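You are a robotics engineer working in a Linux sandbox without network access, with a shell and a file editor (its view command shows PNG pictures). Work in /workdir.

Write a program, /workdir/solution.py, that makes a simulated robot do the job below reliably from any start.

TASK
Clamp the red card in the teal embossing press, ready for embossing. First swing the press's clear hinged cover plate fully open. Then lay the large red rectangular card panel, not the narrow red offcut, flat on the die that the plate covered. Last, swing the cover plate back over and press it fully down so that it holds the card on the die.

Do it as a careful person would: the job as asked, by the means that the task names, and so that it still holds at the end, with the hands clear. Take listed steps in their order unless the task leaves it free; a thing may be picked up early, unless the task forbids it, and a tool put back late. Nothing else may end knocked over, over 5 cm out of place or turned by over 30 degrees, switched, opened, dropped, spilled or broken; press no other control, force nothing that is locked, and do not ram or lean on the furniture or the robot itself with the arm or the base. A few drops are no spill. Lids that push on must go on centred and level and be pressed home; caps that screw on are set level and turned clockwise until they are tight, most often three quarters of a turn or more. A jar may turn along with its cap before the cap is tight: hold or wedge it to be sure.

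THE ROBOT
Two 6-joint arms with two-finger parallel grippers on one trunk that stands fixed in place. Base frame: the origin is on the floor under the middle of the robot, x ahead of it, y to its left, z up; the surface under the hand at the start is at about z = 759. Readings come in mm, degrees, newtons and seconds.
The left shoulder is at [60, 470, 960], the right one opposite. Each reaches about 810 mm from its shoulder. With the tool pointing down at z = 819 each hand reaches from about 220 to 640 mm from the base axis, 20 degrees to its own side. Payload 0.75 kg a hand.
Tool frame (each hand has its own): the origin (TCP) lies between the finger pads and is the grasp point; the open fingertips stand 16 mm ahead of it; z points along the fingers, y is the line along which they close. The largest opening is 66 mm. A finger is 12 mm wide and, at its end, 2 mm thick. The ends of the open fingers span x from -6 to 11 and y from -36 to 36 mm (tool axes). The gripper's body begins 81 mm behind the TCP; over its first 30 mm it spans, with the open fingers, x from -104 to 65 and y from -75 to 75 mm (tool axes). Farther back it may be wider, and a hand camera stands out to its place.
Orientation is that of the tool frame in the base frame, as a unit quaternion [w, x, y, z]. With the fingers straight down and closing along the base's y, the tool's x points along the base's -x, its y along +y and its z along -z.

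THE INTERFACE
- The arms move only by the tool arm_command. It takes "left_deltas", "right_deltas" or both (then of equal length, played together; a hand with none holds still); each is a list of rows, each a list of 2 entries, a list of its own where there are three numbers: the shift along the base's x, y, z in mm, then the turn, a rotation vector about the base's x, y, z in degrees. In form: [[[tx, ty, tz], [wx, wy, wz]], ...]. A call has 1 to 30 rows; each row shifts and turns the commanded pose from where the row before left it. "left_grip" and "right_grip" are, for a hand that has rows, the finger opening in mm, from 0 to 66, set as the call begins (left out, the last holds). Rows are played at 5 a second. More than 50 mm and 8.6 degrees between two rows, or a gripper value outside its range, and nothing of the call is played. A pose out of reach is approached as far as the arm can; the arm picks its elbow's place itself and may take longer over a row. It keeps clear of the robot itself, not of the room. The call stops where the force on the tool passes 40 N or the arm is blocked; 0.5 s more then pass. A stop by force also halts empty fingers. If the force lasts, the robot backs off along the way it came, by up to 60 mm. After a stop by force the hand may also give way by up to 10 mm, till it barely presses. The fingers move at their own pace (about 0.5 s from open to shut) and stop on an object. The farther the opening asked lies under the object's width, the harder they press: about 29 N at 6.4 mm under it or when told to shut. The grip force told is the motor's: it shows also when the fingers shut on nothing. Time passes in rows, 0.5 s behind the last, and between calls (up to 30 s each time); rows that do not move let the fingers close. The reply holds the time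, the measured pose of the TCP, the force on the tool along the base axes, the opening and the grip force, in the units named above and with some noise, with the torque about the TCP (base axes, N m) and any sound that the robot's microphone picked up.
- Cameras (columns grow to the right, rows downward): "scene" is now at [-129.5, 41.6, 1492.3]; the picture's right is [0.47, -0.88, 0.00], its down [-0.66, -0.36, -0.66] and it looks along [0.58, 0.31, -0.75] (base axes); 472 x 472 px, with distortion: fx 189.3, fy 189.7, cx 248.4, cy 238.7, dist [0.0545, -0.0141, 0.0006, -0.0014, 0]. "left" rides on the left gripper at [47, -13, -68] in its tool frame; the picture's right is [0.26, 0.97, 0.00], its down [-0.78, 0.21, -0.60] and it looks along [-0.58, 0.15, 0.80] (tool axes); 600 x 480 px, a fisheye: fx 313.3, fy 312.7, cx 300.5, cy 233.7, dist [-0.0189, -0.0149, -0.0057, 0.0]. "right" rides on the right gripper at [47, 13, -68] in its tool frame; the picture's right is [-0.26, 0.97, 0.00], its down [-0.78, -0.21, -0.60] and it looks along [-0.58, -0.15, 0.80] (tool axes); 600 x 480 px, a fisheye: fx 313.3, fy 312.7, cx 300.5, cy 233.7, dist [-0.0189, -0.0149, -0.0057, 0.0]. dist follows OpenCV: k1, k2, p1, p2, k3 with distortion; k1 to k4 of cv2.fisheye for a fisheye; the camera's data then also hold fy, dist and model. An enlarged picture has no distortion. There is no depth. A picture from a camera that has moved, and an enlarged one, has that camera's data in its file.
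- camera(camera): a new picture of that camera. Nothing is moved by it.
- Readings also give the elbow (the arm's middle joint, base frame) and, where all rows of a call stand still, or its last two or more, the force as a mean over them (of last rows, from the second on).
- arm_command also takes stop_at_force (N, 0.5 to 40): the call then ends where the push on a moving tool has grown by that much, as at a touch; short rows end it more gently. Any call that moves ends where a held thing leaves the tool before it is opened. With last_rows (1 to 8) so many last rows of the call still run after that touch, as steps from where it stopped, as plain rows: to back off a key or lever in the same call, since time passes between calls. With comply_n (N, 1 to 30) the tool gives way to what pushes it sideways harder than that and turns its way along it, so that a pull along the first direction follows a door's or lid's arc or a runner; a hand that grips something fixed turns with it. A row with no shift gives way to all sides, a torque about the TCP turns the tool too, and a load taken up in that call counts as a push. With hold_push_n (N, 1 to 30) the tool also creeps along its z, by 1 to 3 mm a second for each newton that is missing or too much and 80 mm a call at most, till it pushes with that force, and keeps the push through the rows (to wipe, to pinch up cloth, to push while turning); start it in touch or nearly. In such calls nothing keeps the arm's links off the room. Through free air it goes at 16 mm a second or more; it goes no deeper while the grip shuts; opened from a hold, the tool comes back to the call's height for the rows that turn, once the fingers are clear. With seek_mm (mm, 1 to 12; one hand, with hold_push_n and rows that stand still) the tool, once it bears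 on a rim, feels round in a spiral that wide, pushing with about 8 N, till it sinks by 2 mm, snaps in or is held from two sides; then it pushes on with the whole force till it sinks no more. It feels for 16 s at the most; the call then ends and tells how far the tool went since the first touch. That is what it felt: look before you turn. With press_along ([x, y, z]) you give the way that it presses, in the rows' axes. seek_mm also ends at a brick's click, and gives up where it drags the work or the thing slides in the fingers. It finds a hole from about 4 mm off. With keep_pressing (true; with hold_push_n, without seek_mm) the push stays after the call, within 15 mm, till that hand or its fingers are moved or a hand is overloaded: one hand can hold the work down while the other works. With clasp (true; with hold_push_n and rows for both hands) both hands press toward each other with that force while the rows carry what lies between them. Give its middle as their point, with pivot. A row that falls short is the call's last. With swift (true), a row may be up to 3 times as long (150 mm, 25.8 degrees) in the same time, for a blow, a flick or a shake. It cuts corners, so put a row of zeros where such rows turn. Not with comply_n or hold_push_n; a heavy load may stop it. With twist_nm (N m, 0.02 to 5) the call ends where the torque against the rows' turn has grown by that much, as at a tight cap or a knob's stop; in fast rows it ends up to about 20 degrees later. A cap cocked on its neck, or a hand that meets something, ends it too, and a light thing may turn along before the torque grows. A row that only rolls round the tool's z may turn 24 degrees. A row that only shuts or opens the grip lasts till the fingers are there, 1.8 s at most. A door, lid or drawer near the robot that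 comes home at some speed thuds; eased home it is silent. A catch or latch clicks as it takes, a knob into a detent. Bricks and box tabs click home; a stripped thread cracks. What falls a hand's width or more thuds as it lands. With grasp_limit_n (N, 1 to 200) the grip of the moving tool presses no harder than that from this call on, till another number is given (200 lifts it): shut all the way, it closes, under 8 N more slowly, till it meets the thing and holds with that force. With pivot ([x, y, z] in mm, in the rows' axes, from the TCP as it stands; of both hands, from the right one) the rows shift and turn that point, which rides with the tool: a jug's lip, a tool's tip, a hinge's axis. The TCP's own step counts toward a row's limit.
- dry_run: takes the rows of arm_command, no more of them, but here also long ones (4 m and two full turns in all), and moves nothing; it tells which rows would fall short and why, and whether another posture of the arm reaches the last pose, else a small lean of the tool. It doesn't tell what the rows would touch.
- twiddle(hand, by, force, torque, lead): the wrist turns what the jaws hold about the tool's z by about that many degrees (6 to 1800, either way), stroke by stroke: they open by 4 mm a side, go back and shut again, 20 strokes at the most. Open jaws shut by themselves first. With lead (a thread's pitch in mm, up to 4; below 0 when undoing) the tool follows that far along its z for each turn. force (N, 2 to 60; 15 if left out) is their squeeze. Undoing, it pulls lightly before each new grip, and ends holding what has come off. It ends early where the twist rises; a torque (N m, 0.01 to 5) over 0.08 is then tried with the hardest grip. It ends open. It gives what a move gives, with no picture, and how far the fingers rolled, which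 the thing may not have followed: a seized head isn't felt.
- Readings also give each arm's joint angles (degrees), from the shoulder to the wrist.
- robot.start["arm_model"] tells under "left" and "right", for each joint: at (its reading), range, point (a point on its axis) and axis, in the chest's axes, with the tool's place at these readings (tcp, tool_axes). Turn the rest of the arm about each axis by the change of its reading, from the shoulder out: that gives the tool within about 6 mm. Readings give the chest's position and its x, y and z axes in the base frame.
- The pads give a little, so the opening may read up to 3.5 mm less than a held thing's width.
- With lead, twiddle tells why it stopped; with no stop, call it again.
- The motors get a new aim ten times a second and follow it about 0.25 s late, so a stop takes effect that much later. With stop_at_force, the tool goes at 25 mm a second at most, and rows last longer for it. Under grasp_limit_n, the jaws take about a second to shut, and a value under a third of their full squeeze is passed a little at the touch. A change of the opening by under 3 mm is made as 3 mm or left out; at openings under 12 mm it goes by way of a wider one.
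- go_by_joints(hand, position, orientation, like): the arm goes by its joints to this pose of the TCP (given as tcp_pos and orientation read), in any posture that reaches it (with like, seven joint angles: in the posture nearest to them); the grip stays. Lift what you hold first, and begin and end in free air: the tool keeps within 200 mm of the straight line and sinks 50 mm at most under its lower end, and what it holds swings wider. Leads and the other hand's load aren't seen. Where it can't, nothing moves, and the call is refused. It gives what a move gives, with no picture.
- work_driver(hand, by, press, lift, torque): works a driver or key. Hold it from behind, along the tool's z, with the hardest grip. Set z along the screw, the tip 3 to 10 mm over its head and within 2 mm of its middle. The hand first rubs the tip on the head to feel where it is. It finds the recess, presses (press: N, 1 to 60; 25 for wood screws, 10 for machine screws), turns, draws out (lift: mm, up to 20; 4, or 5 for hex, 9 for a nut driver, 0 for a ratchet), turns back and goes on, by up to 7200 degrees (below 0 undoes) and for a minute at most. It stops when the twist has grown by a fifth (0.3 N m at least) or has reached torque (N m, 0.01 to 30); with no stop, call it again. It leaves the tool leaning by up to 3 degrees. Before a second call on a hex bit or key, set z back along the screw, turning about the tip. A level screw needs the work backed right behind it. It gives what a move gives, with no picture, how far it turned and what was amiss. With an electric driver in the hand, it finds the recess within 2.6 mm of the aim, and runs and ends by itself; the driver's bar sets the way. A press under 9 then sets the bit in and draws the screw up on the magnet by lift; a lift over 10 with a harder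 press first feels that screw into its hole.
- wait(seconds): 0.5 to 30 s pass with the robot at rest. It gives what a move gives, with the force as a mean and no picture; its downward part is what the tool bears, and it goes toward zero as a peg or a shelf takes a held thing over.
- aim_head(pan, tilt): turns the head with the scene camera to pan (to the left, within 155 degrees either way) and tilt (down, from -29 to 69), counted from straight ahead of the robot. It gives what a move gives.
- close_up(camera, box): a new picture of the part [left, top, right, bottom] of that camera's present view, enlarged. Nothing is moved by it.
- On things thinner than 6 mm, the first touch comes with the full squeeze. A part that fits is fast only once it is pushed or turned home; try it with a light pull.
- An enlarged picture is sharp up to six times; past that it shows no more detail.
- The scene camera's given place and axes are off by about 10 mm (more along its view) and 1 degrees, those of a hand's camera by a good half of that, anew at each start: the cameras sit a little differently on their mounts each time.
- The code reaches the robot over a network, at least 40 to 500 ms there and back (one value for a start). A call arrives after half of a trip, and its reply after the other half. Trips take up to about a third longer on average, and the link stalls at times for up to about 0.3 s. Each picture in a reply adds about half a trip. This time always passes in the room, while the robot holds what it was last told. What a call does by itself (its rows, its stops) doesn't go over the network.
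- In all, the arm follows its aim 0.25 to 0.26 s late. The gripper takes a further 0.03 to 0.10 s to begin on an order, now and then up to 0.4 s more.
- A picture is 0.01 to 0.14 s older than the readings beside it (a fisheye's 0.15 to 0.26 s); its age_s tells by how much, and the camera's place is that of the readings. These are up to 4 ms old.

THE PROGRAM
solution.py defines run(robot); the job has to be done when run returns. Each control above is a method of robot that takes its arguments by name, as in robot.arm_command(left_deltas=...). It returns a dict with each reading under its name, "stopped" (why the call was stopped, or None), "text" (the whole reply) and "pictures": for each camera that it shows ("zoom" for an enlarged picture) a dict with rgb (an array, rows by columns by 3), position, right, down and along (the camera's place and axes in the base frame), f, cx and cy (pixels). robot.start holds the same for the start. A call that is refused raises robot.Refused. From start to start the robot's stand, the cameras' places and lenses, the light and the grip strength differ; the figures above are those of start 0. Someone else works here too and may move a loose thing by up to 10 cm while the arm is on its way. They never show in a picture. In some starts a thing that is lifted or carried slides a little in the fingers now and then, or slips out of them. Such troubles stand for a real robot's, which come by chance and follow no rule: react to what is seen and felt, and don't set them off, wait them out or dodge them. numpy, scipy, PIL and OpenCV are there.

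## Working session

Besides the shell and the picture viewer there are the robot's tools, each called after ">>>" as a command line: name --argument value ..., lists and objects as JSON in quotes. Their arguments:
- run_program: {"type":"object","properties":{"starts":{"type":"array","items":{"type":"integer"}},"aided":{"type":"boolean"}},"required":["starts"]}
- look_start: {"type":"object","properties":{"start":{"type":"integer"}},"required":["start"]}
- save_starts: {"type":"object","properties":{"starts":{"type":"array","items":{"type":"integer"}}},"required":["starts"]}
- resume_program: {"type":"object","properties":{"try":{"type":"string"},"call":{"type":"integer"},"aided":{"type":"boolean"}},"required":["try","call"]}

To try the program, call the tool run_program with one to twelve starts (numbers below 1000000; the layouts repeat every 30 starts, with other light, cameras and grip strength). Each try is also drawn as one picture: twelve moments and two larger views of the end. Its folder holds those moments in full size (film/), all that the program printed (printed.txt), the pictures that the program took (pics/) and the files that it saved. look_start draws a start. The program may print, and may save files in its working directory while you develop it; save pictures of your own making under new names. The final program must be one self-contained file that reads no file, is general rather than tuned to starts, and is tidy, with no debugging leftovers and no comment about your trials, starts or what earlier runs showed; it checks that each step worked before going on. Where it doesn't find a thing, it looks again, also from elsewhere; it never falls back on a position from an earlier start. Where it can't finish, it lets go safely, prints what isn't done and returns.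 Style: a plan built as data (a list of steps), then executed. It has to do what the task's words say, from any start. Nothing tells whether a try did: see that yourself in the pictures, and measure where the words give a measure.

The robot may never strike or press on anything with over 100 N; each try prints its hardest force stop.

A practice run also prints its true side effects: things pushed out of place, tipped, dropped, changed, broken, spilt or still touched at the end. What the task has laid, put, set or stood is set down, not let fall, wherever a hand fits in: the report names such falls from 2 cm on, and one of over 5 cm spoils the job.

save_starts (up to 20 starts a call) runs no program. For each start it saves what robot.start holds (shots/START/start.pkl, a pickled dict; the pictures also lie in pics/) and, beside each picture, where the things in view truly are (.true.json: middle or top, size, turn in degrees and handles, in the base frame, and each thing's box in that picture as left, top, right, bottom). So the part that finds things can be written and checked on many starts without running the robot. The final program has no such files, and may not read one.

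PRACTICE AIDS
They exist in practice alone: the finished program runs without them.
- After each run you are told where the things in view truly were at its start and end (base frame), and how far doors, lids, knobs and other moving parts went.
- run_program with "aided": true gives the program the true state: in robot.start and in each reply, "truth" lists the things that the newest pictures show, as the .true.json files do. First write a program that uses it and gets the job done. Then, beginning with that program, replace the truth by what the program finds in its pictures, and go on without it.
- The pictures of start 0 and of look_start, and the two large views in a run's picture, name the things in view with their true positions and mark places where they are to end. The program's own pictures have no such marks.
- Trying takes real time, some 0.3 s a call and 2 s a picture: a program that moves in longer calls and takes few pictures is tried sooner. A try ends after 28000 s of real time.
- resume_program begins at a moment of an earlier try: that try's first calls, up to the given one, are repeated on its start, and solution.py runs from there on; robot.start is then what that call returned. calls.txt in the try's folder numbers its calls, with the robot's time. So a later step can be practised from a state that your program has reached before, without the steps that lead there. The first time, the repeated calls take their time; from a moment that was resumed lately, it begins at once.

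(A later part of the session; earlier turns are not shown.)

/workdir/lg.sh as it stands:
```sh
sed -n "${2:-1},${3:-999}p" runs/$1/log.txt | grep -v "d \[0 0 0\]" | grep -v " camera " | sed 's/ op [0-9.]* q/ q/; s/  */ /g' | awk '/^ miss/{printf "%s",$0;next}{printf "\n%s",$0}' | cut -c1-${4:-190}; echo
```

>>> run_program --starts '[8,10,11,12,13,14,15,16,17,18,19,20]' --aided true

```text
start 8: the program ran to its end; ended at 263 s after 170 calls; force stops 0; side effects: none; picture: runs/018_start8/film.png
truly, at the start (base frame, mm): press cover plate middle [403.0, 21.0, 801.0], turned to -0.0 degrees (shut 0.0, open 108.0); card panel middle [400.0, 300.0, 857.0], turned -90.0 degrees; die of the embossing press top [405.0, 20.0, 799.0], turned -90.0 degrees; pen pot middle [400.0, 300.0, 808.0], turned -90.0 degrees; floating hinge of the press cover middle [405.0, -44.0, 801.0], slid to -0.3 (shut 0.0, open 1.0); press crank middle [530.0, 146.0, 809.0], turned to 0.0 degrees (shut 0.0, open 1800.0); press bed middle [405.0, 22.0, 794.0], slid to 0.0 (shut 0.0, open 250.0); roller bearings middle [530.0, 20.0, 823.0], slid to -0.0 (shut 0.0, open 3.0); press roller middle [530.0, 20.0, 820.0], turned to -0.0 degrees (shut 0.0, open 360.0); embossing press middle [530.0, 20.0, 815.0], turned -90.0 degrees; cover of the winter card middle [648.0, 380.0, 763.0], turned to -0.0 degrees (shut 0.0, open 170.0); gift tag middle [676.0, 223.0, 769.0], turned -124.0 degrees; craft mat middle [700.0, 400.0, 760.0], turned -90.0 degrees
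truly, at the end (base frame, mm): press cover plate middle [403.0, 21.0, 802.0], turned to -0.4 degrees (shut 0.0, open 108.0); card panel middle [406.0, 18.0, 800.0], turned -87.0 degrees; die of the embossing press top [405.0, 20.0, 799.0], turned -90.0 degrees; pen pot middle [400.0, 300.0, 808.0], turned -90.0 degrees; floating hinge of the press cover middle [405.0, -44.0, 803.0], slid to 0.9 (shut 0.0, open 1.0); press bed middle [405.0, 22.0, 794.0], slid to 0.0 (shut 0.0, open 250.0); paper sheet middle [581.0, 655.0, 761.0], its own corners [[560.0, 782.0, 759.0], [457.0, 688.0, 759.0], [602.0, 528.0, 762.0], [705.0, 622.0, 762.0]], 100% lying open; paper sheet middle [584.0, 660.0, 761.0], its own corners [[560.0, 786.0, 759.0], [459.0, 690.0, 759.0], [607.0, 533.0, 762.0], [709.0, 629.0, 762.0]], 100% lying open; cover of the winter card middle [648.0, 380.0, 763.0], turned to -0.0 degrees (shut 0.0, open 170.0); winter card middle [648.0, 380.0, 762.0], turned -90.0 degrees; roller bearings middle [530.0, 20.0, 823.0], slid to -0.0 (shut 0.0, open 3.0); press roller middle [530.0, 20.0, 820.0], turned to 0.0 degrees (shut 0.0, open 360.0); press crank middle [530.0, 146.0, 809.0], turned to 0.1 degrees (shut 0.0, open 1800.0)
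truly, parts that move: press cover plate turns from 0 (shut) to 108 (open) degrees: -0 at the start, -0.4 to 108 on the way, -0.4 at the end; floating hinge of the press cover slides from 0 (shut) to 1 (open) mm: -0.3 at the start, -0.6 to 1 on the way, 0.9 at the end; press crank turns from 0 (shut) to 1800 (open) degrees: 0 at the start, 0 to 0.1 on the way, 0.1 at the end; press bed slides from 0 (shut) to 250 (open) mm: 0 at the start, 0 to 0 on the way, 0 at the end; roller bearings slides from 0 (shut) to 3 (open) mm: -0 at the start, -0 to -0 on the way, -0 at the end; press roller turns from 0 (shut) to 360 (open) degrees: -0 at the start, -0 to -0 on the way, 0 at the end; cover of the winter card turns from 0 (shut) to 170 (open) degrees: -0 at the start, -0 to -0 on the way, -0 at the end
The card is clamped on the die.

start 10: the program ran to its end; ended at 223 s after 162 calls; force stops 0; side effects: none; picture: runs/018_start10/film.png
truly, at the start (base frame, mm): press cover plate middle [403.0, -29.0, 801.0], turned to -0.0 degrees (shut 0.0, open 108.0); card panel middle [400.0, 250.0, 857.0], turned -90.0 degrees; die of the embossing press top [405.0, -30.0, 799.0], turned -90.0 degrees; floating hinge of the press cover middle [405.0, -94.0, 801.0], slid to -0.3 (shut 0.0, open 1.0); press bed middle [405.0, -28.0, 794.0], slid to 0.0 (shut 0.0, open 250.0); pen pot middle [400.0, 250.0, 808.0], turned -90.0 degrees; roller bearings middle [530.0, -30.0, 823.0], slid to -0.0 (shut 0.0, open 3.0); press roller middle [530.0, -30.0, 820.0], turned to -0.0 degrees (shut 0.0, open 360.0); embossing press middle [530.0, -30.0, 815.0], turned -90.0 degrees; press crank middle [530.0, 96.0, 809.0], turned to 0.0 degrees (shut 0.0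, open 1800.0)
truly, at the end (base frame, mm): press cover plate middle [403.0, -29.0, 802.0], turned to 0.0 degrees (shut 0.0, open 108.0); card panel middle [406.0, -31.0, 799.0], turned -90.0 degrees; die of the embossing press top [405.0, -30.0, 799.0], turned -90.0 degrees; floating hinge of the press cover middle [405.0, -94.0, 802.0], slid to 0.1 (shut 0.0, open 1.0); pen pot middle [400.0, 250.0, 808.0], turned -90.0 degrees; press bed middle [405.0, -28.0, 794.0], slid to 0.0 (shut 0.0, open 250.0); paper sheet middle [581.0, 605.0, 761.0], its own corners [[560.0, 732.0, 759.0], [457.0, 638.0, 759.0], [602.0, 478.0, 762.0], [705.0, 572.0, 762.0]], 100% lying open; paper sheet middle [584.0, 610.0, 761.0], its own corners [[560.0, 736.0, 759.0], [459.0, 640.0, 759.0], [607.0, 483.0, 762.0], [709.0, 579.0, 762.0]], 100% lying open; roller bearings middle [530.0, -30.0, 823.0], slid to -0.0 (shut 0.0, open 3.0); press roller middle [530.0, -30.0, 820.0], turned to 0.0 degrees (shut 0.0, open 360.0); embossing press middle [530.0, -30.0, 815.0], turned -90.0 degrees; cover of the winter card middle [648.0, 330.0, 763.0], turned to -0.0 degrees (shut 0.0, open 170.0); winter card middle [648.0, 330.0, 762.0], turned -90.0 degrees
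truly, parts that move: press cover plate turns from 0 (shut) to 108 (open) degrees: -0 at the start, -0 to 108 on the way, 0 at the end; floating hinge of the press cover slides from 0 (shut) to 1 (open) mm: -0.3 at the start, -0.6 to 0.1 on the way, 0.1 at the end; press bed slides from 0 (shut) to 250 (open) mm: 0 at the start, 0 to 0 on the way, 0 at the end; roller bearings slides from 0 (shut) to 3 (open) mm: -0 at the start, -0 to -0 on the way, -0 at the end; press roller turns from 0 (shut) to 360 (open) degrees: -0 at the start, -0 to -0 on the way, 0 at the end; press crank turns from 0 (shut) to 1800 (open) degrees: 0 at the start, 0 to 0.1 on the way, 0.1 at the end; cover of the winter card turns from 0 (shut) to 170 (open) degrees: -0 at the start, -0 to -0 on the way, -0 at the end
swing the cover plate back: the right hand was stopped: stopped in row 5 (right hand): the held thing left the tool; the commanded pose is now the measured one
The card is clamped on the die.

start 11: the program ran to its end; ended at 265 s after 163 calls; force stops 0; side effects: none; picture: runs/018_start11/film.png
truly, at the start (base frame, mm): press cover plate middle [403.0, 21.0, 801.0], turned to -0.0 degrees (shut 0.0, open 108.0); card panel middle [400.0, 300.0, 857.0], turned -90.0 degrees; die of the embossing press top [405.0, 20.0, 799.0], turned -90.0 degrees; floating hinge of the press cover middle [405.0, -44.0, 801.0], slid to -0.3 (shut 0.0, open 1.0); press bed middle [405.0, 22.0, 794.0], slid to 0.0 (shut 0.0, open 250.0); roller bearings middle [530.0, 20.0, 823.0], slid to -0.0 (shut 0.0, open 3.0); press roller middle [530.0, 20.0, 820.0], turned to -0.0 degrees (shut 0.0, open 360.0); pen pot middle [400.0, 300.0, 808.0], turned -90.0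 degrees; embossing press middle [530.0, 20.0, 815.0], turned -90.0 degrees; press crank middle [530.0, 147.0, 809.0], turned to 0.0 degrees (shut 0.0, open 1800.0); gift tag middle [676.0, 224.0, 769.0], turned -124.0 degrees
truly, at the end (base frame, mm): press cover plate middle [403.0, 21.0, 802.0], turned to 0.0 degrees (shut 0.0, open 108.0); card panel middle [406.0, 18.0, 799.0], turned -90.0 degrees; die of the embossing press top [405.0, 20.0, 799.0], turned -90.0 degrees; pen pot middle [400.0, 300.0, 808.0], turned -90.0 degrees; floating hinge of the press cover middle [405.0, -44.0, 802.0], slid to 0.1 (shut 0.0, open 1.0); press bed middle [405.0, 22.0, 794.0], slid to 0.0 (shut 0.0, open 250.0); paper sheet middle [581.0, 655.0, 761.0], its own corners [[560.0, 782.0, 759.0], [456.0, 688.0, 759.0], [602.0, 528.0, 762.0], [705.0, 622.0, 762.0]], 100% lying open; paper sheet middle [584.0, 660.0, 761.0], its own corners [[560.0, 786.0, 759.0], [459.0, 690.0, 759.0], [607.0, 533.0, 762.0], [708.0, 629.0, 762.0]], 100% lying open; roller bearings middle [530.0, 20.0, 823.0], slid to -0.0 (shut 0.0, open 3.0); press roller middle [530.0, 20.0, 820.0], turned to 0.0 degrees (shut 0.0, open 360.0); cover of the winter card middle [648.0, 380.0, 763.0], turned to -0.0 degrees (shut 0.0, open 170.0); winter card middle [648.0, 380.0, 762.0], turned -90.0 degrees; embossing press middle [530.0, 20.0, 815.0], turned -90.0 degrees; press crank middle [530.0, 147.0, 809.0], turned to 0.2 degrees (shut 0.0, open 1800.0); gift tag middle [696.0, 535.0, 771.0], turned -76.0 degrees
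truly, parts that move: press cover plate turns from 0 (shut) to 108 (open) degrees: -0 at the start, -0 to 108 on the way, 0 at the end; floating hinge of the press cover slides from 0 (shut) to 1 (open) mm: -0.3 at the start, -0.6 to 1.2 on the way, 0.1 at the end; press bed slides from 0 (shut) to 250 (open) mm: 0 at the start, 0 to 0 on the way, 0 at the end; roller bearings slides from 0 (shut) to 3 (open) mm: -0 at the start, -0 to -0 on the way, -0 at the end; press roller turns from 0 (shut) to 360 (open) degrees: -0 at the start, -0 to -0 on the way, 0 at the end; press crank turns from 0 (shut) to 1800 (open) degrees: 0 at the start, 0 to 0.2 on the way, 0.2 at the end; cover of the winter card turns from 0 (shut) to 170 (open) degrees: -0 at the start, -0 to -0 on the way, -0 at the end
The card is clamped on the die.

start 12: the program ran to its end; ended at 249 s after 164 calls; force stops 0; side effects: none; picture: runs/018_start12/film.png
truly, at the start (base frame, mm): press cover plate middle [403.0, 71.0, 801.0], turned to -0.0 degrees (shut 0.0, open 108.0); card panel middle [400.0, 350.0, 857.0], turned -90.0 degrees; die of the embossing press top [405.0, 70.0, 799.0], turned -90.0 degrees; floating hinge of the press cover middle [405.0, 6.0, 801.0], slid to -0.3 (shut 0.0, open 1.0); press bed middle [405.0, 72.0, 794.0], slid to 0.0 (shut 0.0, open 250.0); pen pot middle [400.0, 350.0, 808.0], turned -90.0 degrees; roller bearings middle [530.0, 70.0, 823.0], slid to -0.0 (shut 0.0, open 3.0); press roller middle [530.0, 70.0, 820.0], turned to -0.0 degrees (shut 0.0, open 360.0); embossing press middle [530.0, 70.0, 815.0], turned -90.0 degrees; press crank middle [530.0, 196.0, 809.0], turned to 0.0 degrees (shut 0.0, open 1800.0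); cover of the winter card middle [648.0, 430.0, 763.0], turned to -0.0 degrees (shut 0.0, open 170.0); gift tag middle [676.0, 273.0, 769.0], turned -124.0 degrees; craft mat middle [700.0, 450.0, 760.0], turned -90.0 degrees; gift tag middle [697.0, 585.0, 771.0], turned -76.0 degrees; paper sheet middle [581.0, 705.0, 761.0], its own corners [[560.0, 832.0, 759.0], [457.0, 738.0, 759.0], [602.0, 578.0, 762.0], [705.0, 672.0, 762.0]], 100% lying open
truly, at the end (base frame, mm): press cover plate middle [403.0, 71.0, 802.0], turned to 0.0 degrees (shut 0.0, open 108.0); card panel middle [406.0, 68.0, 799.0], turned -91.0 degrees; die of the embossing press top [405.0, 70.0, 799.0], turned -90.0 degrees; pen pot middle [400.0, 350.0, 808.0], turned -90.0 degrees; floating hinge of the press cover middle [405.0, 6.0, 802.0], slid to 0.1 (shut 0.0, open 1.0); press crank middle [530.0, 196.0, 809.0], turned to 0.1 degrees (shut 0.0, open 1800.0); press bed middle [405.0, 72.0, 794.0], slid to 0.0 (shut 0.0, open 250.0); cover of the winter card middle [648.0, 430.0, 763.0], turned to -0.0 degrees (shut 0.0, open 170.0); winter card middle [648.0, 430.0, 762.0], turned -90.0 degrees
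truly, parts that move: press cover plate turns from 0 (shut) to 108 (open) degrees: -0 at the start, -0 to 108 on the way, 0 at the end; floating hinge of the press cover slides from 0 (shut) to 1 (open) mm: -0.3 at the start, -0.6 to 0.1 on the way, 0.1 at the end; press bed slides from 0 (shut) to 250 (open) mm: 0 at the start, 0 to 0 on the way, 0 at the end; roller bearings slides from 0 (shut) to 3 (open) mm: -0 at the start, -0 to -0 on the way, -0 at the end; press roller turns from 0 (shut) to 360 (open) degrees: -0 at the start, -0 to -0 on the way, 0 at the end; press crank turns from 0 (shut) to 1800 (open) degrees: 0 at the start, 0 to 0.1 on the way, 0.1 at the end; cover of the winter card turns from 0 (shut) to 170 (open) degrees: -0 at the start, -0 to -0 on the way, -0 at the end
The card is clamped on the die.

start 13: the program ran to its end; ended at 236 s after 164 calls; force stops 0; side effects: none; picture: runs/018_start13/film.png
truly, at the start (base frame, mm): press cover plate middle [403.0, -29.0, 801.0], turned to -0.0 degrees (shut 0.0, open 108.0); card panel middle [400.0, 250.0, 857.0], turned -90.0 degrees; die of the embossing press top [405.0, -30.0, 799.0], turned -90.0 degrees; floating hinge of the press cover middle [405.0, -94.0, 801.0], slid to -0.3 (shut 0.0, open 1.0); press bed middle [405.0, -28.0, 794.0], slid to 0.0 (shut 0.0, open 250.0); pen pot middle [400.0, 250.0, 808.0], turned -90.0 degrees; roller bearings middle [530.0, -30.0, 823.0], slid to -0.0 (shut 0.0, open 3.0); press roller middle [530.0, -30.0, 820.0], turned to -0.0 degrees (shut 0.0, open 360.0); embossing press middle [530.0, -30.0, 815.0], turned -90.0 degrees; press crank middle [530.0, 97.0, 809.0], turned to 0.0 degrees (shut 0.0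, open 1800.0); gift tag middle [676.0, 174.0, 769.0], turned -124.0 degrees
truly, at the end (base frame, mm): press cover plate middle [403.0, -29.0, 802.0], turned to 0.0 degrees (shut 0.0, open 108.0); card panel middle [406.0, -31.0, 799.0], turned -90.0 degrees; die of the embossing press top [405.0, -30.0, 799.0], turned -90.0 degrees; pen pot middle [400.0, 250.0, 808.0], turned -90.0 degrees; floating hinge of the press cover middle [405.0, -94.0, 802.0], slid to 0.1 (shut 0.0, open 1.0); press bed middle [405.0, -28.0, 794.0], slid to 0.0 (shut 0.0, open 250.0); paper sheet middle [581.0, 605.0, 761.0], its own corners [[560.0, 732.0, 759.0], [456.0, 638.0, 759.0], [602.0, 478.0, 762.0], [705.0, 572.0, 762.0]], 100% lying open; paper sheet middle [584.0, 610.0, 761.0], its own corners [[560.0, 736.0, 759.0], [459.0, 640.0, 759.0], [607.0, 483.0, 762.0], [708.0, 579.0, 762.0]], 100% lying open; roller bearings middle [530.0, -30.0, 823.0], slid to -0.0 (shut 0.0, open 3.0); press roller middle [530.0, -30.0, 820.0], turned to 0.0 degrees (shut 0.0, open 360.0); embossing press middle [530.0, -30.0, 815.0], turned -90.0 degrees; cover of the winter card middle [648.0, 330.0, 763.0], turned to -0.0 degrees (shut 0.0, open 170.0); winter card middle [648.0, 330.0, 762.0], turned -90.0 degrees; gift tag middle [696.0, 485.0, 771.0], turned -76.0 degrees
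truly, parts that move: press cover plate turns from 0 (shut) to 108 (open) degrees: -0 at the start, -0 to 108 on the way, 0 at the end; floating hinge of the press cover slides from 0 (shut) to 1 (open) mm: -0.3 at the start, -0.6 to 1.2 on the way, 0.1 at the end; press bed slides from 0 (shut) to 250 (open) mm: 0 at the start, 0 to 0 on the way, 0 at the end; roller bearings slides from 0 (shut) to 3 (open) mm: -0 at the start, -0 to -0 on the way, -0 at the end; press roller turns from 0 (shut) to 360 (open) degrees: -0 at the start, -0 to -0 on the way, 0 at the end; press crank turns from 0 (shut) to 1800 (open) degrees: 0 at the start, 0 to 0.1 on the way, 0.1 at the end; cover of the winter card turns from 0 (shut) to 170 (open) degrees: -0 at the start, -0 to -0 on the way, -0 at the end
The card is clamped on the die.

start 14: the program ran to its end; ended at 233 s after 160 calls; force stops 0; side effects: none; picture: runs/018_start14/film.png
truly, at the start (base frame, mm): press cover plate middle [403.0, 21.0, 801.0], turned to -0.0 degrees (shut 0.0, open 108.0); card panel middle [400.0, 300.0, 857.0], turned -90.0 degrees; die of the embossing press top [405.0, 20.0, 799.0], turned -90.0 degrees; pen pot middle [400.0, 300.0, 808.0], turned -90.0 degrees; floating hinge of the press cover middle [405.0, -44.0, 801.0], slid to -0.3 (shut 0.0, open 1.0); press bed middle [405.0, 22.0, 794.0], slid to 0.0 (shut 0.0, open 250.0); press crank middle [530.0, 146.0, 809.0], turned to 0.0 degrees (shut 0.0, open 1800.0); roller bearings middle [530.0, 20.0, 823.0], slid to -0.0 (shut 0.0, open 3.0); press roller middle [530.0, 20.0, 820.0], turned to -0.0 degrees (shut 0.0, open 360.0); embossing press middle [530.0, 20.0, 815.0], turned -90.0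 degrees; cover of the winter card middle [648.0, 380.0, 763.0], turned to -0.0 degrees (shut 0.0, open 170.0); gift tag middle [676.0, 223.0, 769.0], turned -124.0 degrees; craft mat middle [700.0, 400.0, 760.0], turned -90.0 degrees
truly, at the end (base frame, mm): press cover plate middle [403.0, 21.0, 802.0], turned to -0.0 degrees (shut 0.0, open 108.0); card panel middle [407.0, 17.0, 799.0], turned -91.0 degrees; die of the embossing press top [405.0, 20.0, 799.0], turned -90.0 degrees; pen pot middle [400.0, 300.0, 808.0], turned -90.0 degrees; floating hinge of the press cover middle [405.0, -44.0, 802.0], slid to 0.1 (shut 0.0, open 1.0); press bed middle [405.0, 22.0, 794.0], slid to 0.0 (shut 0.0, open 250.0); paper sheet middle [581.0, 655.0, 761.0], its own corners [[560.0, 782.0, 759.0], [457.0, 688.0, 759.0], [602.0, 528.0, 762.0], [705.0, 622.0, 762.0]], 100% lying open; paper sheet middle [584.0, 660.0, 761.0], its own corners [[560.0, 786.0, 759.0], [459.0, 690.0, 759.0], [607.0, 533.0, 762.0], [709.0, 629.0, 762.0]], 100% lying open; cover of the winter card middle [648.0, 380.0, 763.0], turned to -0.0 degrees (shut 0.0, open 170.0); winter card middle [648.0, 380.0, 762.0], turned -90.0 degrees; roller bearings middle [530.0, 20.0, 823.0], slid to -0.0 (shut 0.0, open 3.0); press roller middle [530.0, 20.0, 820.0], turned to 0.0 degrees (shut 0.0, open 360.0); press crank middle [530.0, 146.0, 809.0], turned to 0.1 degrees (shut 0.0, open 1800.0)
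truly, parts that move: press cover plate turns from 0 (shut) to 108 (open) degrees: -0 at the start, -0 to 108 on the way, -0 at the end; floating hinge of the press cover slides from 0 (shut) to 1 (open) mm: -0.3 at the start, -0.6 to 1.2 on the way, 0.1 at the end; press bed slides from 0 (shut) to 250 (open) mm: 0 at the start, 0 to 0 on the way, 0 at the end; press crank turns from 0 (shut) to 1800 (open) degrees: 0 at the start, 0 to 0.1 on the way, 0.1 at the end; roller bearings slides from 0 (shut) to 3 (open) mm: -0 at the start, -0 to -0 on the way, -0 at the end; press roller turns from 0 (shut) to 360 (open) degrees: -0 at the start, -0 to -0 on the way, 0 at the end; cover of the winter card turns from 0 (shut) to 170 (open) degrees: -0 at the start, -0 to -0 on the way, -0 at the end
The card is clamped on the die.

start 15: the program ran to its end; ended at 293 s after 189 calls; force stops 0; side effects: none; picture: runs/018_start15/film.png
truly, at the start (base frame, mm): press cover plate middle [403.0, -29.0, 801.0], turned to -0.0 degrees (shut 0.0, open 108.0); card panel middle [400.0, 250.0, 857.0], turned -90.0 degrees; die of the embossing press top [405.0, -30.0, 799.0], turned -90.0 degrees; pen pot middle [400.0, 250.0, 808.0], turned -90.0 degrees; press bed middle [405.0, -28.0, 794.0], slid to 0.0 (shut 0.0, open 250.0); press crank middle [530.0, 97.0, 809.0], turned to 0.0 degrees (shut 0.0, open 1800.0); floating hinge of the press cover middle [405.0, -94.0, 801.0], slid to -0.3 (shut 0.0, open 1.0); roller bearings middle [530.0, -30.0, 823.0], slid to -0.0 (shut 0.0, open 3.0); press roller middle [530.0, -30.0, 820.0], turned to -0.0 degrees (shut 0.0, open 360.0); embossing press middle [530.0, -30.0, 815.0], turned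 -90.0 degrees; gift tag middle [676.0, 174.0, 769.0], turned -124.0 degrees
truly, at the end (base frame, mm): press cover plate middle [403.0, -26.0, 802.0], turned to 0.0 degrees (shut 0.0, open 108.0); card panel middle [406.0, -32.0, 799.0], turned -91.0 degrees; die of the embossing press top [405.0, -27.0, 799.0], turned -91.0 degrees; floating hinge of the press cover middle [405.0, -91.0, 802.0], slid to 0.1 (shut 0.0, open 1.0); pen pot middle [400.0, 250.0, 808.0], turned -90.0 degrees; press bed middle [405.0, -25.0, 794.0], slid to 0.0 (shut 0.0, open 250.0); paper sheet middle [581.0, 605.0, 761.0], its own corners [[560.0, 732.0, 759.0], [456.0, 638.0, 759.0], [602.0, 478.0, 762.0], [705.0, 572.0, 762.0]], 100% lying open; paper sheet middle [584.0, 610.0, 761.0], its own corners [[560.0, 736.0, 759.0], [459.0, 640.0, 759.0], [607.0, 483.0, 762.0], [708.0, 579.0, 762.0]], 100% lying open; roller bearings middle [530.0, -28.0, 823.0], slid to -0.0 (shut 0.0, open 3.0); press roller middle [530.0, -28.0, 820.0], turned to 0.2 degrees (shut 0.0, open 360.0); embossing press middle [530.0, -28.0, 815.0], turned -91.0 degrees
truly, parts that move: press cover plate turns from 0 (shut) to 108 (open) degrees: -0 at the start, -0 to 108 on the way, 0 at the end; press bed slides from 0 (shut) to 250 (open) mm: 0 at the start, 0 to 0 on the way, 0 at the end; press crank turns from 0 (shut) to 1800 (open) degrees: 0 at the start, 0 to 0.3 on the way, 0.3 at the end; floating hinge of the press cover slides from 0 (shut) to 1 (open) mm: -0.3 at the start, -0.6 to 1.2 on the way, 0.1 at the end; roller bearings slides from 0 (shut) to 3 (open) mm: -0 at the start, -0 to -0 on the way, -0 at the end; press roller turns from 0 (shut) to 360 (open) degrees: -0 at the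 start, -0 to 0.2 on the way, 0.2 at the end; cover of the winter card turns from 0 (shut) to 170 (open) degrees: -0 at the start, -0 to -0 on the way, -0 at the end
swing the cover plate open: the right hand was stopped: stopped in row 4 (right hand): the held thing left the tool; the commanded pose is now the measured one
The card is clamped on the die.

start 16: the program ran to its end; ended at 270 s after 168 calls; force stops 0; side effects: none; picture: runs/018_start16/film.png
truly, at the start (base frame, mm): press cover plate middle [403.0, 21.0, 801.0], turned to -0.0 degrees (shut 0.0, open 108.0); card panel middle [400.0, 300.0, 857.0], turned -90.0 degrees; die of the embossing press top [405.0, 20.0, 799.0], turned -90.0 degrees; floating hinge of the press cover middle [405.0, -44.0, 801.0], slid to -0.3 (shut 0.0, open 1.0); press bed middle [405.0, 22.0, 794.0], slid to 0.0 (shut 0.0, open 250.0); roller bearings middle [530.0, 20.0, 823.0], slid to -0.0 (shut 0.0, open 3.0); press roller middle [530.0, 20.0, 820.0], turned to -0.0 degrees (shut 0.0, open 360.0); embossing press middle [530.0, 20.0, 815.0], turned -90.0 degrees; press crank middle [530.0, 146.0, 809.0], turned to 0.0 degrees (shut 0.0, open 1800.0); pen pot middle [400.0, 300.0, 808.0], turned -90.0 degrees
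truly, at the end (base frame, mm): press cover plate middle [403.0, 21.0, 802.0], turned to 0.0 degrees (shut 0.0, open 108.0); card panel middle [408.0, 17.0, 799.0], turned -92.0 degrees; die of the embossing press top [405.0, 20.0, 799.0], turned -90.0 degrees; pen pot middle [400.0, 300.0, 808.0], turned -90.0 degrees; floating hinge of the press cover middle [405.0, -44.0, 802.0], slid to 0.1 (shut 0.0, open 1.0); press bed middle [405.0, 22.0, 794.0], slid to 0.0 (shut 0.0, open 250.0); roller bearings middle [530.0, 20.0, 823.0], slid to -0.0 (shut 0.0, open 3.0); paper sheet middle [581.0, 655.0, 761.0], its own corners [[560.0, 782.0, 759.0], [457.0, 688.0, 759.0], [602.0, 528.0, 762.0], [705.0, 622.0, 762.0]], 100% lying open; press roller middle [530.0, 20.0, 820.0], turned to 0.0 degrees (shut 0.0, open 360.0); paper sheet middle [584.0, 660.0, 761.0], its own corners [[560.0, 786.0, 759.0], [459.0, 690.0, 759.0], [607.0, 533.0, 762.0], [709.0, 629.0, 762.0]], 100% lying open
truly, parts that move: press cover plate turns from 0 (shut) to 108 (open) degrees: -0 at the start, -0 to 108 on the way, 0 at the end; floating hinge of the press cover slides from 0 (shut) to 1 (open) mm: -0.3 at the start, -0.6 to 1.2 on the way, 0.1 at the end; press bed slides from 0 (shut) to 250 (open) mm: 0 at the start, 0 to 0 on the way, 0 at the end; roller bearings slides from 0 (shut) to 3 (open) mm: -0 at the start, -0 to -0 on the way, -0 at the end; press roller turns from 0 (shut) to 360 (open) degrees: -0 at the start, -0 to -0 on the way, 0 at the end; press crank turns from 0 (shut) to 1800 (open) degrees: 0 at the start, 0 to 0.2 on the way, 0.2 at the end; cover of the winter card turns from 0 (shut) to 170 (open) degrees: -0 at the start, -0 to -0 on the way, -0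 at the end
The card is clamped on the die.

start 17: the program ran to its end; ended at 302 s after 193 calls; force stops 0; side effects: none; picture: runs/018_start17/film.png
truly, at the start (base frame, mm): press cover plate middle [403.0, -29.0, 801.0], turned to -0.0 degrees (shut 0.0, open 108.0); card panel middle [400.0, 250.0, 857.0], turned -90.0 degrees; die of the embossing press top [405.0, -30.0, 799.0], turned -90.0 degrees; floating hinge of the press cover middle [405.0, -94.0, 801.0], slid to -0.3 (shut 0.0, open 1.0); press bed middle [405.0, -28.0, 794.0], slid to 0.0 (shut 0.0, open 250.0); roller bearings middle [530.0, -30.0, 823.0], slid to -0.0 (shut 0.0, open 3.0); press roller middle [530.0, -30.0, 820.0], turned to -0.0 degrees (shut 0.0, open 360.0); embossing press middle [530.0, -30.0, 815.0], turned -90.0 degrees; pen pot middle [400.0, 250.0, 808.0], turned -90.0 degrees; press crank middle [530.0, 97.0, 809.0], turned to 0.0 degrees (shut 0.0, open 1800.0)
truly, at the end (base frame, mm): press cover plate middle [403.0, -28.0, 802.0], turned to 0.0 degrees (shut 0.0, open 108.0); card panel middle [406.0, -32.0, 799.0], turned -90.0 degrees; die of the embossing press top [405.0, -29.0, 799.0], turned -90.0 degrees; floating hinge of the press cover middle [405.0, -92.0, 802.0], slid to 0.1 (shut 0.0, open 1.0); pen pot middle [400.0, 250.0, 808.0], turned -90.0 degrees; press bed middle [405.0, -27.0, 794.0], slid to 0.0 (shut 0.0, open 250.0); paper sheet middle [581.0, 605.0, 761.0], its own corners [[560.0, 732.0, 759.0], [456.0, 638.0, 759.0], [602.0, 478.0, 762.0], [705.0, 572.0, 762.0]], 100% lying open; paper sheet middle [584.0, 610.0, 761.0], its own corners [[560.0, 736.0, 759.0], [459.0, 640.0, 759.0], [607.0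, 483.0, 762.0], [708.0, 579.0, 762.0]], 100% lying open; roller bearings middle [530.0, -29.0, 823.0], slid to -0.0 (shut 0.0, open 3.0); press roller middle [530.0, -29.0, 820.0], turned to 0.5 degrees (shut 0.0, open 360.0); embossing press middle [530.0, -29.0, 815.0], turned -90.0 degrees; cover of the winter card middle [648.0, 330.0, 763.0], turned to -0.0 degrees (shut 0.0, open 170.0); winter card middle [648.0, 330.0, 762.0], turned -90.0 degrees; gift tag middle [696.0, 485.0, 771.0], turned -76.0 degrees
truly, parts that move: press cover plate turns from 0 (shut) to 108 (open) degrees: -0 at the start, -0 to 108 on the way, 0 at the end; floating hinge of the press cover slides from 0 (shut) to 1 (open) mm: -0.3 at the start, -0.6 to 1.2 on the way, 0.1 at the end; press bed slides from 0 (shut) to 250 (open) mm: 0 at the start, 0 to 0.3 on the way, 0 at the end; roller bearings slides from 0 (shut) to 3 (open) mm: -0 at the start, -0 to -0 on the way, -0 at the end; press roller turns from 0 (shut) to 360 (open) degrees: -0 at the start, -0 to 0.5 on the way, 0.5 at the end; press crank turns from 0 (shut) to 1800 (open) degrees: 0 at the start, 0 to 2 on the way, 0.1 at the end; cover of the winter card turns from 0 (shut) to 170 (open) degrees: -0 at the start, -0 to -0 on the way, -0 at the end
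swing the cover plate open: the right hand was stopped: stopped in row 4 (right hand): the held thing left the tool; the commanded pose is now the measured one
The card is clamped on the die.

start 18: the program ran to its end; ended at 222 s after 163 calls; force stops 0; side effects: none; picture: runs/018_start18/film.png
truly, at the start (base frame, mm): press cover plate middle [403.0, 21.0, 801.0], turned to -0.0 degrees (shut 0.0, open 108.0); card panel middle [400.0, 300.0, 857.0], turned -90.0 degrees; die of the embossing press top [405.0, 20.0, 799.0], turned -90.0 degrees; floating hinge of the press cover middle [405.0, -44.0, 801.0], slid to -0.3 (shut 0.0, open 1.0); press bed middle [405.0, 22.0, 794.0], slid to 0.0 (shut 0.0, open 250.0); roller bearings middle [530.0, 20.0, 823.0], slid to -0.0 (shut 0.0, open 3.0); press roller middle [530.0, 20.0, 820.0], turned to -0.0 degrees (shut 0.0, open 360.0); embossing press middle [530.0, 20.0, 815.0], turned -90.0 degrees; press crank middle [530.0, 146.0, 809.0], turned to 0.0 degrees (shut 0.0, open 1800.0); pen pot middle [400.0, 300.0, 808.0], turned -90.0 degrees
truly, at the end (base frame, mm): press cover plate middle [403.0, 21.0, 802.0], turned to 0.0 degrees (shut 0.0, open 108.0); card panel middle [401.0, 17.0, 799.0], turned -90.0 degrees; die of the embossing press top [405.0, 20.0, 799.0], turned -90.0 degrees; pen pot middle [400.0, 300.0, 808.0], turned -90.0 degrees; floating hinge of the press cover middle [405.0, -44.0, 802.0], slid to 0.1 (shut 0.0, open 1.0); press bed middle [405.0, 22.0, 794.0], slid to 0.0 (shut 0.0, open 250.0); paper sheet middle [581.0, 655.0, 761.0], its own corners [[560.0, 782.0, 759.0], [457.0, 688.0, 759.0], [602.0, 528.0, 762.0], [705.0, 622.0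, 762.0]], 100% lying open; paper sheet middle [584.0, 660.0, 761.0], its own corners [[560.0, 786.0, 759.0], [459.0, 690.0, 759.0], [607.0, 533.0, 762.0], [709.0, 629.0, 762.0]], 100% lying open
truly, parts that move: press cover plate turns from 0 (shut) to 108 (open) degrees: -0 at the start, -0 to 108 on the way, 0 at the end; floating hinge of the press cover slides from 0 (shut) to 1 (open) mm: -0.3 at the start, -0.6 to 1.2 on the way, 0.1 at the end; press bed slides from 0 (shut) to 250 (open) mm: 0 at the start, 0 to 0 on the way, 0 at the end; roller bearings slides from 0 (shut) to 3 (open) mm: -0 at the start, -0 to -0 on the way, -0 at the end; press roller turns from 0 (shut) to 360 (open) degrees: -0 at the start, -0 to -0 on the way, 0 at the end; press crank turns from 0 (shut) to 1800 (open) degrees: 0 at the start, 0 to 0.2 on the way, 0.2 at the end; cover of the winter card turns from 0 (shut) to 170 (open) degrees: -0 at the start, -0 to -0 on the way, -0 at the end
The card is clamped on the die.

start 19: the program ran to its end; ended at 253 s after 157 calls; force stops 0; side effects: none; picture: runs/018_start19/film.png
truly, at the start (base frame, mm): press cover plate middle [403.0, -29.0, 801.0], turned to -0.0 degrees (shut 0.0, open 108.0); card panel middle [400.0, 250.0, 857.0], turned -90.0 degrees; die of the embossing press top [405.0, -30.0, 799.0], turned -90.0 degrees; floating hinge of the press cover middle [405.0, -94.0, 801.0], slid to -0.3 (shut 0.0, open 1.0); press bed middle [405.0, -28.0, 794.0], slid to 0.0 (shut 0.0, open 250.0); roller bearings middle [530.0, -30.0, 823.0], slid to -0.0 (shut 0.0, open 3.0); press roller middle [530.0, -30.0, 820.0], turned to -0.0 degrees (shut 0.0, open 360.0); embossing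 press middle [530.0, -30.0, 815.0], turned -90.0 degrees; pen pot middle [400.0, 250.0, 808.0], turned -90.0 degrees; press crank middle [530.0, 97.0, 809.0], turned to 0.0 degrees (shut 0.0, open 1800.0)
truly, at the end (base frame, mm): press cover plate middle [403.0, -29.0, 802.0], turned to 0.0 degrees (shut 0.0, open 108.0); card panel middle [406.0, -34.0, 799.0], turned -90.0 degrees; die of the embossing press top [405.0, -30.0, 799.0], turned -90.0 degrees; floating hinge of the press cover middle [405.0, -94.0, 802.0], slid to 0.1 (shut 0.0, open 1.0); pen pot middle [400.0, 250.0, 808.0], turned -90.0 degrees; press bed middle [405.0, -28.0, 794.0], slid to 0.0 (shut 0.0, open 250.0); paper sheet middle [581.0, 605.0, 761.0], its own corners [[560.0, 732.0, 759.0], [456.0, 638.0, 759.0], [602.0, 478.0, 762.0], [705.0, 572.0, 762.0]], 100% lying open; roller bearings middle [530.0, -30.0, 823.0], slid to -0.0 (shut 0.0, open 3.0); paper sheet middle [584.0, 610.0, 761.0], its own corners [[560.0, 736.0, 759.0], [459.0, 640.0, 759.0], [607.0, 483.0, 762.0], [708.0, 579.0, 762.0]], 100% lying open; press roller middle [530.0, -30.0, 820.0], turned to 0.0 degrees (shut 0.0, open 360.0); embossing press middle [530.0, -30.0, 815.0], turned -90.0 degrees; cover of the winter card middle [648.0, 330.0, 763.0], turned to -0.0 degrees (shut 0.0, open 170.0); winter card middle [648.0, 330.0, 762.0], turned -90.0 degrees
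truly, parts that move: press cover plate turns from 0 (shut) to 108 (open) degrees: -0 at the start, -0 to 108 on the way, 0 at the end; floating hinge of the press cover slides from 0 (shut) to 1 (open) mm: -0.3 at the start, -0.6 to 1.2 on the way, 0.1 at the end; press bed slides from 0 (shut) to 250 (open) mm: 0 at the start, 0 to 0 on the way, 0 at the end; roller bearings slides from 0 (shut) to 3 (open) mm: -0 at the start, -0 to -0 on the way, -0 at the end; press roller turns from 0 (shut) to 360 (open) degrees: -0 at the start, -0 to -0 on the way, 0 at the end; press crank turns from 0 (shut) to 1800 (open) degrees: 0 at the start, 0 to 0.1 on the way, 0.1 at the end; cover of the winter card turns from 0 (shut) to 170 (open) degrees: -0 at the start, -0 to -0 on the way, -0 at the end
The card is clamped on the die.

start 20: the program ran to its end; ended at 217 s after 157 calls; force stops 0; side effects: none; picture: runs/018_start20/film.png
truly, at the start (base frame, mm): press cover plate middle [403.0, 21.0, 801.0], turned to -0.0 degrees (shut 0.0, open 108.0); card panel middle [400.0, 300.0, 857.0], turned -90.0 degrees; die of the embossing press top [405.0, 20.0, 799.0], turned -90.0 degrees; floating hinge of the press cover middle [405.0, -44.0, 801.0], slid to -0.3 (shut 0.0, open 1.0); press bed middle [405.0, 22.0, 794.0], slid to 0.0 (shut 0.0, open 250.0); roller bearings middle [530.0, 20.0, 823.0], slid to -0.0 (shut 0.0, open 3.0); press roller middle [530.0, 20.0, 820.0], turned to -0.0 degrees (shut 0.0, open 360.0); embossing press middle [530.0, 20.0, 815.0], turned -90.0 degrees; press crank middle [530.0, 146.0, 809.0], turned to 0.0 degrees (shut 0.0, open 1800.0); pen pot middle [400.0, 300.0, 808.0], turned -90.0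 degrees
truly, at the end (base frame, mm): press cover plate middle [403.0, 22.0, 802.0], turned to 0.0 degrees (shut 0.0, open 108.0); card panel middle [407.0, 22.0, 799.0], turned -90.0 degrees; die of the embossing press top [405.0, 21.0, 799.0], turned -90.0 degrees; pen pot middle [400.0, 300.0, 808.0], turned -90.0 degrees; floating hinge of the press cover middle [405.0, -42.0, 802.0], slid to 0.1 (shut 0.0, open 1.0); press bed middle [405.0, 23.0, 794.0], slid to 0.0 (shut 0.0, open 250.0); paper sheet middle [581.0, 655.0, 761.0], its own corners [[560.0, 782.0, 759.0], [457.0, 688.0, 759.0], [602.0, 528.0, 762.0], [705.0, 622.0, 762.0]], 100% lying open; paper sheet middle [584.0, 660.0, 761.0], its own corners [[560.0, 786.0, 759.0], [459.0, 690.0, 759.0], [607.0, 533.0, 762.0], [709.0, 629.0, 762.0]], 100% lying open; roller bearings middle [530.0, 21.0, 823.0], slid to -0.0 (shut 0.0, open 3.0); press roller middle [530.0, 21.0, 820.0], turned to 0.0 degrees (shut 0.0, open 360.0); cover of the winter card middle [648.0, 380.0, 763.0], turned to -0.0 degrees (shut 0.0, open 170.0); winter card middle [648.0, 380.0, 762.0], turned -90.0 degrees; embossing press middle [530.0, 21.0, 815.0], turned -90.0 degrees
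truly, parts that move: press cover plate turns from 0 (shut) to 108 (open) degrees: -0 at the start, -0 to 108 on the way, 0 at the end; floating hinge of the press cover slides from 0 (shut) to 1 (open) mm: -0.3 at the start, -0.6 to 1.2 on the way, 0.1 at the end; press bed slides from 0 (shut) to 250 (open) mm: 0 at the start, 0 to 0 on the way, 0 at the end; roller bearings slides from 0 (shut) to 3 (open) mm: -0 at the start, -0 to -0 on the way, -0 at the end; press roller turns from 0 (shut) to 360 (open) degrees: -0 at the start, -0 to -0 on the way, 0 at the end; press crank turns from 0 (shut) to 1800 (open) degrees: 0 at the start, 0 to 0.1 on the way, 0.1 at the end; cover of the winter card turns from 0 (shut) to 170 (open) degrees: -0 at the start, -0 to -0 on the way, -0 at the end
The card is clamped on the die.
```

```bash
cd /workdir && python3 summ.py 018
```

```text
018_start8 GOTLNNCP laid ['([1.1, -4.9, 0.0], 3.5)'] ['([1.4, -2.2, 0.0], 2.9)'] F27#165 low [(0.76, 'fit04', 'press'), (0.75, 'fit10', 'press'), (0.74, 'fit19', 'press'), (0.71, 'fit28', 'press'), (0.73, 'fit34', 'press'), (0.73, 'fit40', 'press')] ["#154   ['heard: thud']"]
018_start10 GOTLNCSP laid ['([4.2, -4.4, -0.0], -0.1)'] ['([0.6, -1.2, -0.0], 0.1)'] F25#105 low [(0.75, 'fit04', 'press'), (0.74, 'fit11', 'press'), (0.73, 'fit21', 'press'), (0.71, 'fit30', 'press'), (0.74, 'fit37', 'press'), (0.75, 'fit47', 'press')] ['#146  stopped in row 5 (right hand): the held thing left the tool; the commanded pose is now the measured one ', '#147   ["right hand out of reach, approached as far as the arm can: row 4 (row 4: the arm would meet the robot\'s bo']
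      swing the cover plate back: the right hand was stopped: stopped in row 5 (right hand): the held thing left the tool; the commanded pose is now the measured one
018_start11 GOTLNCP laid ['([2.3, -4.6, -0.0], 0.4)'] ['([0.9, -2.1, -0.0], 0.1)'] F25#158 low [(0.75, 'fit04', 'press'), (0.73, 'fit11', 'press'), (0.73, 'fit21', 'press'), (0.71, 'fit30', 'press'), (0.73, 'fit36', 'press'), (0.75, 'fit45', 'press')] ["#147   ['heard: thud']"]
018_start12 GOTLNCP laid ['([-3.4, 6.7, 0.0], -1.9)'] ['([1.5, -1.4, -0.0], -0.5)'] F28#159 low [(0.78, 'fit04', 'press'), (0.77, 'fit11', 'press'), (0.78, 'fit21', 'press'), (0.72, 'fit30', 'press'), (0.77, 'fit37', 'press'), (0.79, 'fit47', 'press')] ["#149   ['heard: thud']"]
018_start13 GOTLNCP laid ['([2.6, -3.2, -0.0], 1.6)'] ['([1.1, -1.3, -0.0], 0.4)'] F27#159 low [(0.75, 'fit04', 'press'), (0.76, 'fit11', 'press'), (0.74, 'fit21', 'press'), (0.72, 'fit30', 'press'), (0.76, 'fit37', 'press'), (0.76, 'fit46', 'press')] ["#148   ['heard: thud']"]
018_start14 GOTLNCP laid ['([4.4, -1.6, -0.0], -1.7)'] ['([1.9, -2.9, -0.0], -1.4)'] F29#155 low [(0.75, 'fit04', 'press'), (0.74, 'fit11', 'press'), (0.74, 'fit20', 'press'), (0.73, 'fit29', 'press'), (0.73, 'fit35', 'press'), (0.78, 'fit41', 'press')] []
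018_start15 GOSOTLNCP laid ['([0.4, -4.3, -0.0], 0.8)'] ['([1.1, -4.7, -0.0], -0.0)'] F28#184 low [(0.75, 'fit04', 'press'), (0.76, 'fit11', 'press'), (0.74, 'fit17', 'press'), (0.74, 'fit26', 'press'), (0.72, 'fit35', 'press'), (0.72, 'fit41', 'press')] ['#39 t stopped in row 4 (right hand): the held thing left the tool; the commanded pose is now the measured one ', "#40 t  ['heard: thud, thud']", "#173   ['heard: thud']"]
      swing the cover plate open: the right hand was stopped: stopped in row 4 (right hand): the held thing left the tool; the commanded pose is now the measured one
018_start16 GOTLNCP laid ['([7.2, -2.5, -0.0], -2.3)'] ['([2.5, -3.0, -0.0], -1.5)'] F25#163 low [(0.75, 'fit04', 'press'), (0.74, 'fit11', 'press'), (0.73, 'fit21', 'press'), (0.7, 'fit30', 'press'), (0.72, 'fit37', 'press'), (0.75, 'fit47', 'press')] []
018_start17 GOSOTLNCP laid ['([-0.7, -2.6, -0.0], 2.0)'] ['([0.5, -3.3, -0.0], 0.1)'] F35#75 low [(0.75, 'fit04', 'press'), (0.75, 'fit12', 'press'), (0.76, 'fit18', 'press'), (0.75, 'fit28', 'press'), (0.75, 'fit37', 'press'), (0.74, 'fit43', 'press')] ['#37 t stopped in row 4 (right hand): the held thing left the tool; the commanded pose is now the measured one ', "#38 t  ['heard: thud, thud, thud']"]
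      swing the cover plate open: the right hand was stopped: stopped in row 4 (right hand): the held thing left the tool; the commanded pose is now the measured one
018_start18 GOTLNCP laid ['([1.0, -3.0, -0.0], 1.6)'] ['([-3.7, -3.4, -0.0], -0.1)'] F25#158 low [(0.75, 'fit04', 'press'), (0.74, 'fit11', 'press'), (0.74, 'fit21', 'press'), (0.73, 'fit30', 'press'), (0.72, 'fit36', 'press'), (0.76, 'fit45', 'press')] ["#98 t  ['left hand out of reach, approached as far as the arm can: row 25 (row 25: joint 5 at its end (1 is at the "]
018_start19 GOTLNCP laid ['([-0.2, -2.7, -0.0], 2.0)'] ['([1.2, -3.7, 0.0], 0.0)'] F28#152 low [(0.75, 'fit04', 'press'), (0.73, 'fit11', 'press'), (0.74, 'fit20', 'press'), (0.72, 'fit29', 'press'), (0.7, 'fit35', 'press'), (0.75, 'fit44', 'press')] []
018_start20 GOTLNCP laid ['([1.6, -3.0, -0.0], 1.7)'] ['([1.9, 0.7, -0.0], 0.1)'] F24#152 low [(0.76, 'fit04', 'press'), (0.74, 'fit11', 'press'), (0.74, 'fit20', 'press'), (0.73, 'fit29', 'press'), (0.73, 'fit35', 'press'), (0.77, 'fit44', 'press')] ["#141   ['heard: thud']"]
```

```bash
cd /workdir; sh lg.sh 018_start15 30 85 210
```

```text
 fit07 press_outline 0.94 shift [12.4 -4.1 -3.9] turn [1.7 3.2 1.3] at [416.3 -23.4 788.4] 0.4s
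 #20 t36.2 r d [ 20. 2.4 -34. ] p [292.7, -30.2, 824.8] F [-4.3, -7.6, 5.8] q [ 71 29 123 42 -36 72]  miss [-0.9 1.9 -0.3] [ 0.3 0.4 -0.1]
 fit08 press_outline 0.99 shift [0.7 0. 1.2] turn [-0.3 -0.3 -0.3] at [408.3 -24.5 800.8] 0.3s
 #23 t39.0 r d [ 9. 4.5 -11.1] p [300.5, -28.7, 811.8] F [-4.1, -8.2, 8.3] q [ 70 32 121 41 -37 72]  miss [-0.2 -3.1 -0.5] [-0.3 0.1 -0. ]
 #24 t40.1 r d [0.2 3.1 0.5] p [302.5, -25.2, 814.0] F [-3.2, -7.9, 7.3] q [ 70 32 120 42 -37 72]  miss [1.8 0.4 1.7] [-0. -0.2 -0.1]
 #25 t41.5 r d [-3.5 -5.3 -5.7] p [301.4, -27.3, 811.6] F [2.3, 3.0, 5.6] q [ 71 32 121 42 -38 72]  miss [ 0.7 -1.7 -0.7] [-0.1 -0.4 -0.2]
 #26 t42.7 r d [ 1.6 10.9 19.5] p [300.3, -23.9, 811.4] F [-1.2, -1.7, -9.0] q [ 71 32 120 42 -36 72]  miss [-0.4 1.7 -0.9] [-0.2 0.2 0.2]
 #27 t44.0 r d [-0.3 -6.5 -1.7] p [298.7, -27.0, 810.0] F [2.9, 12.0, -10.7] q [ 71 32 121 41 -37 73]  miss [-2. -1.4 -2.3] [-0.3 0.5 0.3]
 #28 t45.4 r d [4.1 5.7 6.1] p [302.9, -24.9, 814.5] F [0.7, -1.6, -8.6] q [ 71 32 120 43 -37 71]  miss [2.2 0.7 2.2] [ 0.2 -0. -0.6]
 fit09 press_outline 0.99 shift [-0. -0.3 0.2] turn [0. 0.1 0.1] at [407.4 -23.9 798.9] 0.2s
 #31 t48.6 r d [ 3.9 3.9 -20. ] p [307.4, -17.2, 814.1] F [-5.8, -9.5, 6.0] q [ 70 33 119 41 -36 72]  miss [-2.4 -0.5 1.6] [ 0.3 -0.6 0.4]
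 #32 t49.9 r d [ 2.7 0. -1.8] p [309.1, -16.4, 810.8] F [-4.2, -10.6, 6.0] q [ 70 34 118 41 -35 71]  miss [-0.7 0.3 -1.7] [0.1 0.4 0.1]
 #33 t51.2 r d [ 3.5 4.5 20.2] p [311.1, -16.7, 811.9] F [-0.5, -1.1, -8.2] q [ 70 34 118 41 -35 71]  miss [ 1.3 -0. -0.6] [-0.1 -0. 0. ]
 #35 t54.0 r d [-3.7 -5.8 3.4] p [311.3, -20.5, 816.7] F [5.0, 11.0, -14.0] q [ 70 32 118 44 -34 73]  miss [ 0.8 -3.4 -5.1] [-1.3 0. -0.3]
 #36 t55.8 r d [ 1.3 7.9 18.4] p [310.7, -16.5, 828.2] F [1.2, -1.5, -10.8] q [ 70 31 118 48 -34 77]  miss [-2.4 2.2 -2.7] [-0. 0.3 -0.1]
 #37 t57.7 r d [ 9.5 -2.7 13. ] p [316.8, -17.5, 840.9] F [-1.9, -2.2, -11.3] q [ 73 31 114 66 -38 75]  miss [-2.2 1.6 1. ] [-0.4 -1.2 -0.1]
 #38 t59.9 r d [ 7.4 -3.7 9.3] p [323.9, -18.2, 855.4] F [-4.8, -3.7, -2.1] q [ 74 31 110 82 -42 78]  miss [-0.3 3. 5.2] [ 0.5 -0.5 -1.1]
 #39 t61.7 r d [-1.7 -7.4 7.2] p [323.3, -24.2, 865.4] F [1.0, -1.3, 0.7] q [ 76 31 106 93 -47 81] stopped in row 4 (right hand): the held thing left the tool; the commanded pose is now the measured one 
swing the cover plate open: the right hand was stopped: stopped in row 4 (right hand): the held thing left the tool; the commanded pose is now the measured one
STEP see how things stand
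 #40 t65.6 r d [-42.9 -14.6 124.5] p [281.1, -38.5, 976.1] F [0.7, 1.2, -10.0] q [ 81 14 107 110 -55 60] ['heard: thud, thud'] miss [ 0.3 0.5 -14.1] [-2. 0. 0.5]
 #43 close_up scene cover 0.0 bed 0.0 card [400.0, 250.0, 857.0] -90.0 0
 fit10 press_outline 0.93 shift [-0.2 0.1 0.2] turn [ 0. 0.1 -0. ] at [407.2 -23.8 799.2] 0.8s
 fit11 press_outline 0.76 shift [-0.1 0.2 -0.1] turn [-0. 0.1 -0.1] at [407.4 -23.7 798.9] 0.8s
 #45 close_up scene cover 0.0 bed 0.0 card [400.0, 250.0, 857.0] -90.0 0
 fit12 card_outline 1.00 shift [ 8.7 4.2 -16.6] turn [-0.3 -0.4 -1. ] at [402.2 256.7 854.5] 0.2s
SURVEY angle -1.0 loose ([402.2, 256.7, 854.5], 0.2) held False laid None pressed False
STEP swing the cover plate open
 #46 t73.8 r d [ -7.3 227.3 -102.1] p [278.7, -48.1, 916.1] F [-4.9, -10.8, 3.3] q [ 73 11 127 62 -28 49]  miss [0.6 0.4 3.6] [-0.2 0.5 0.5]
```

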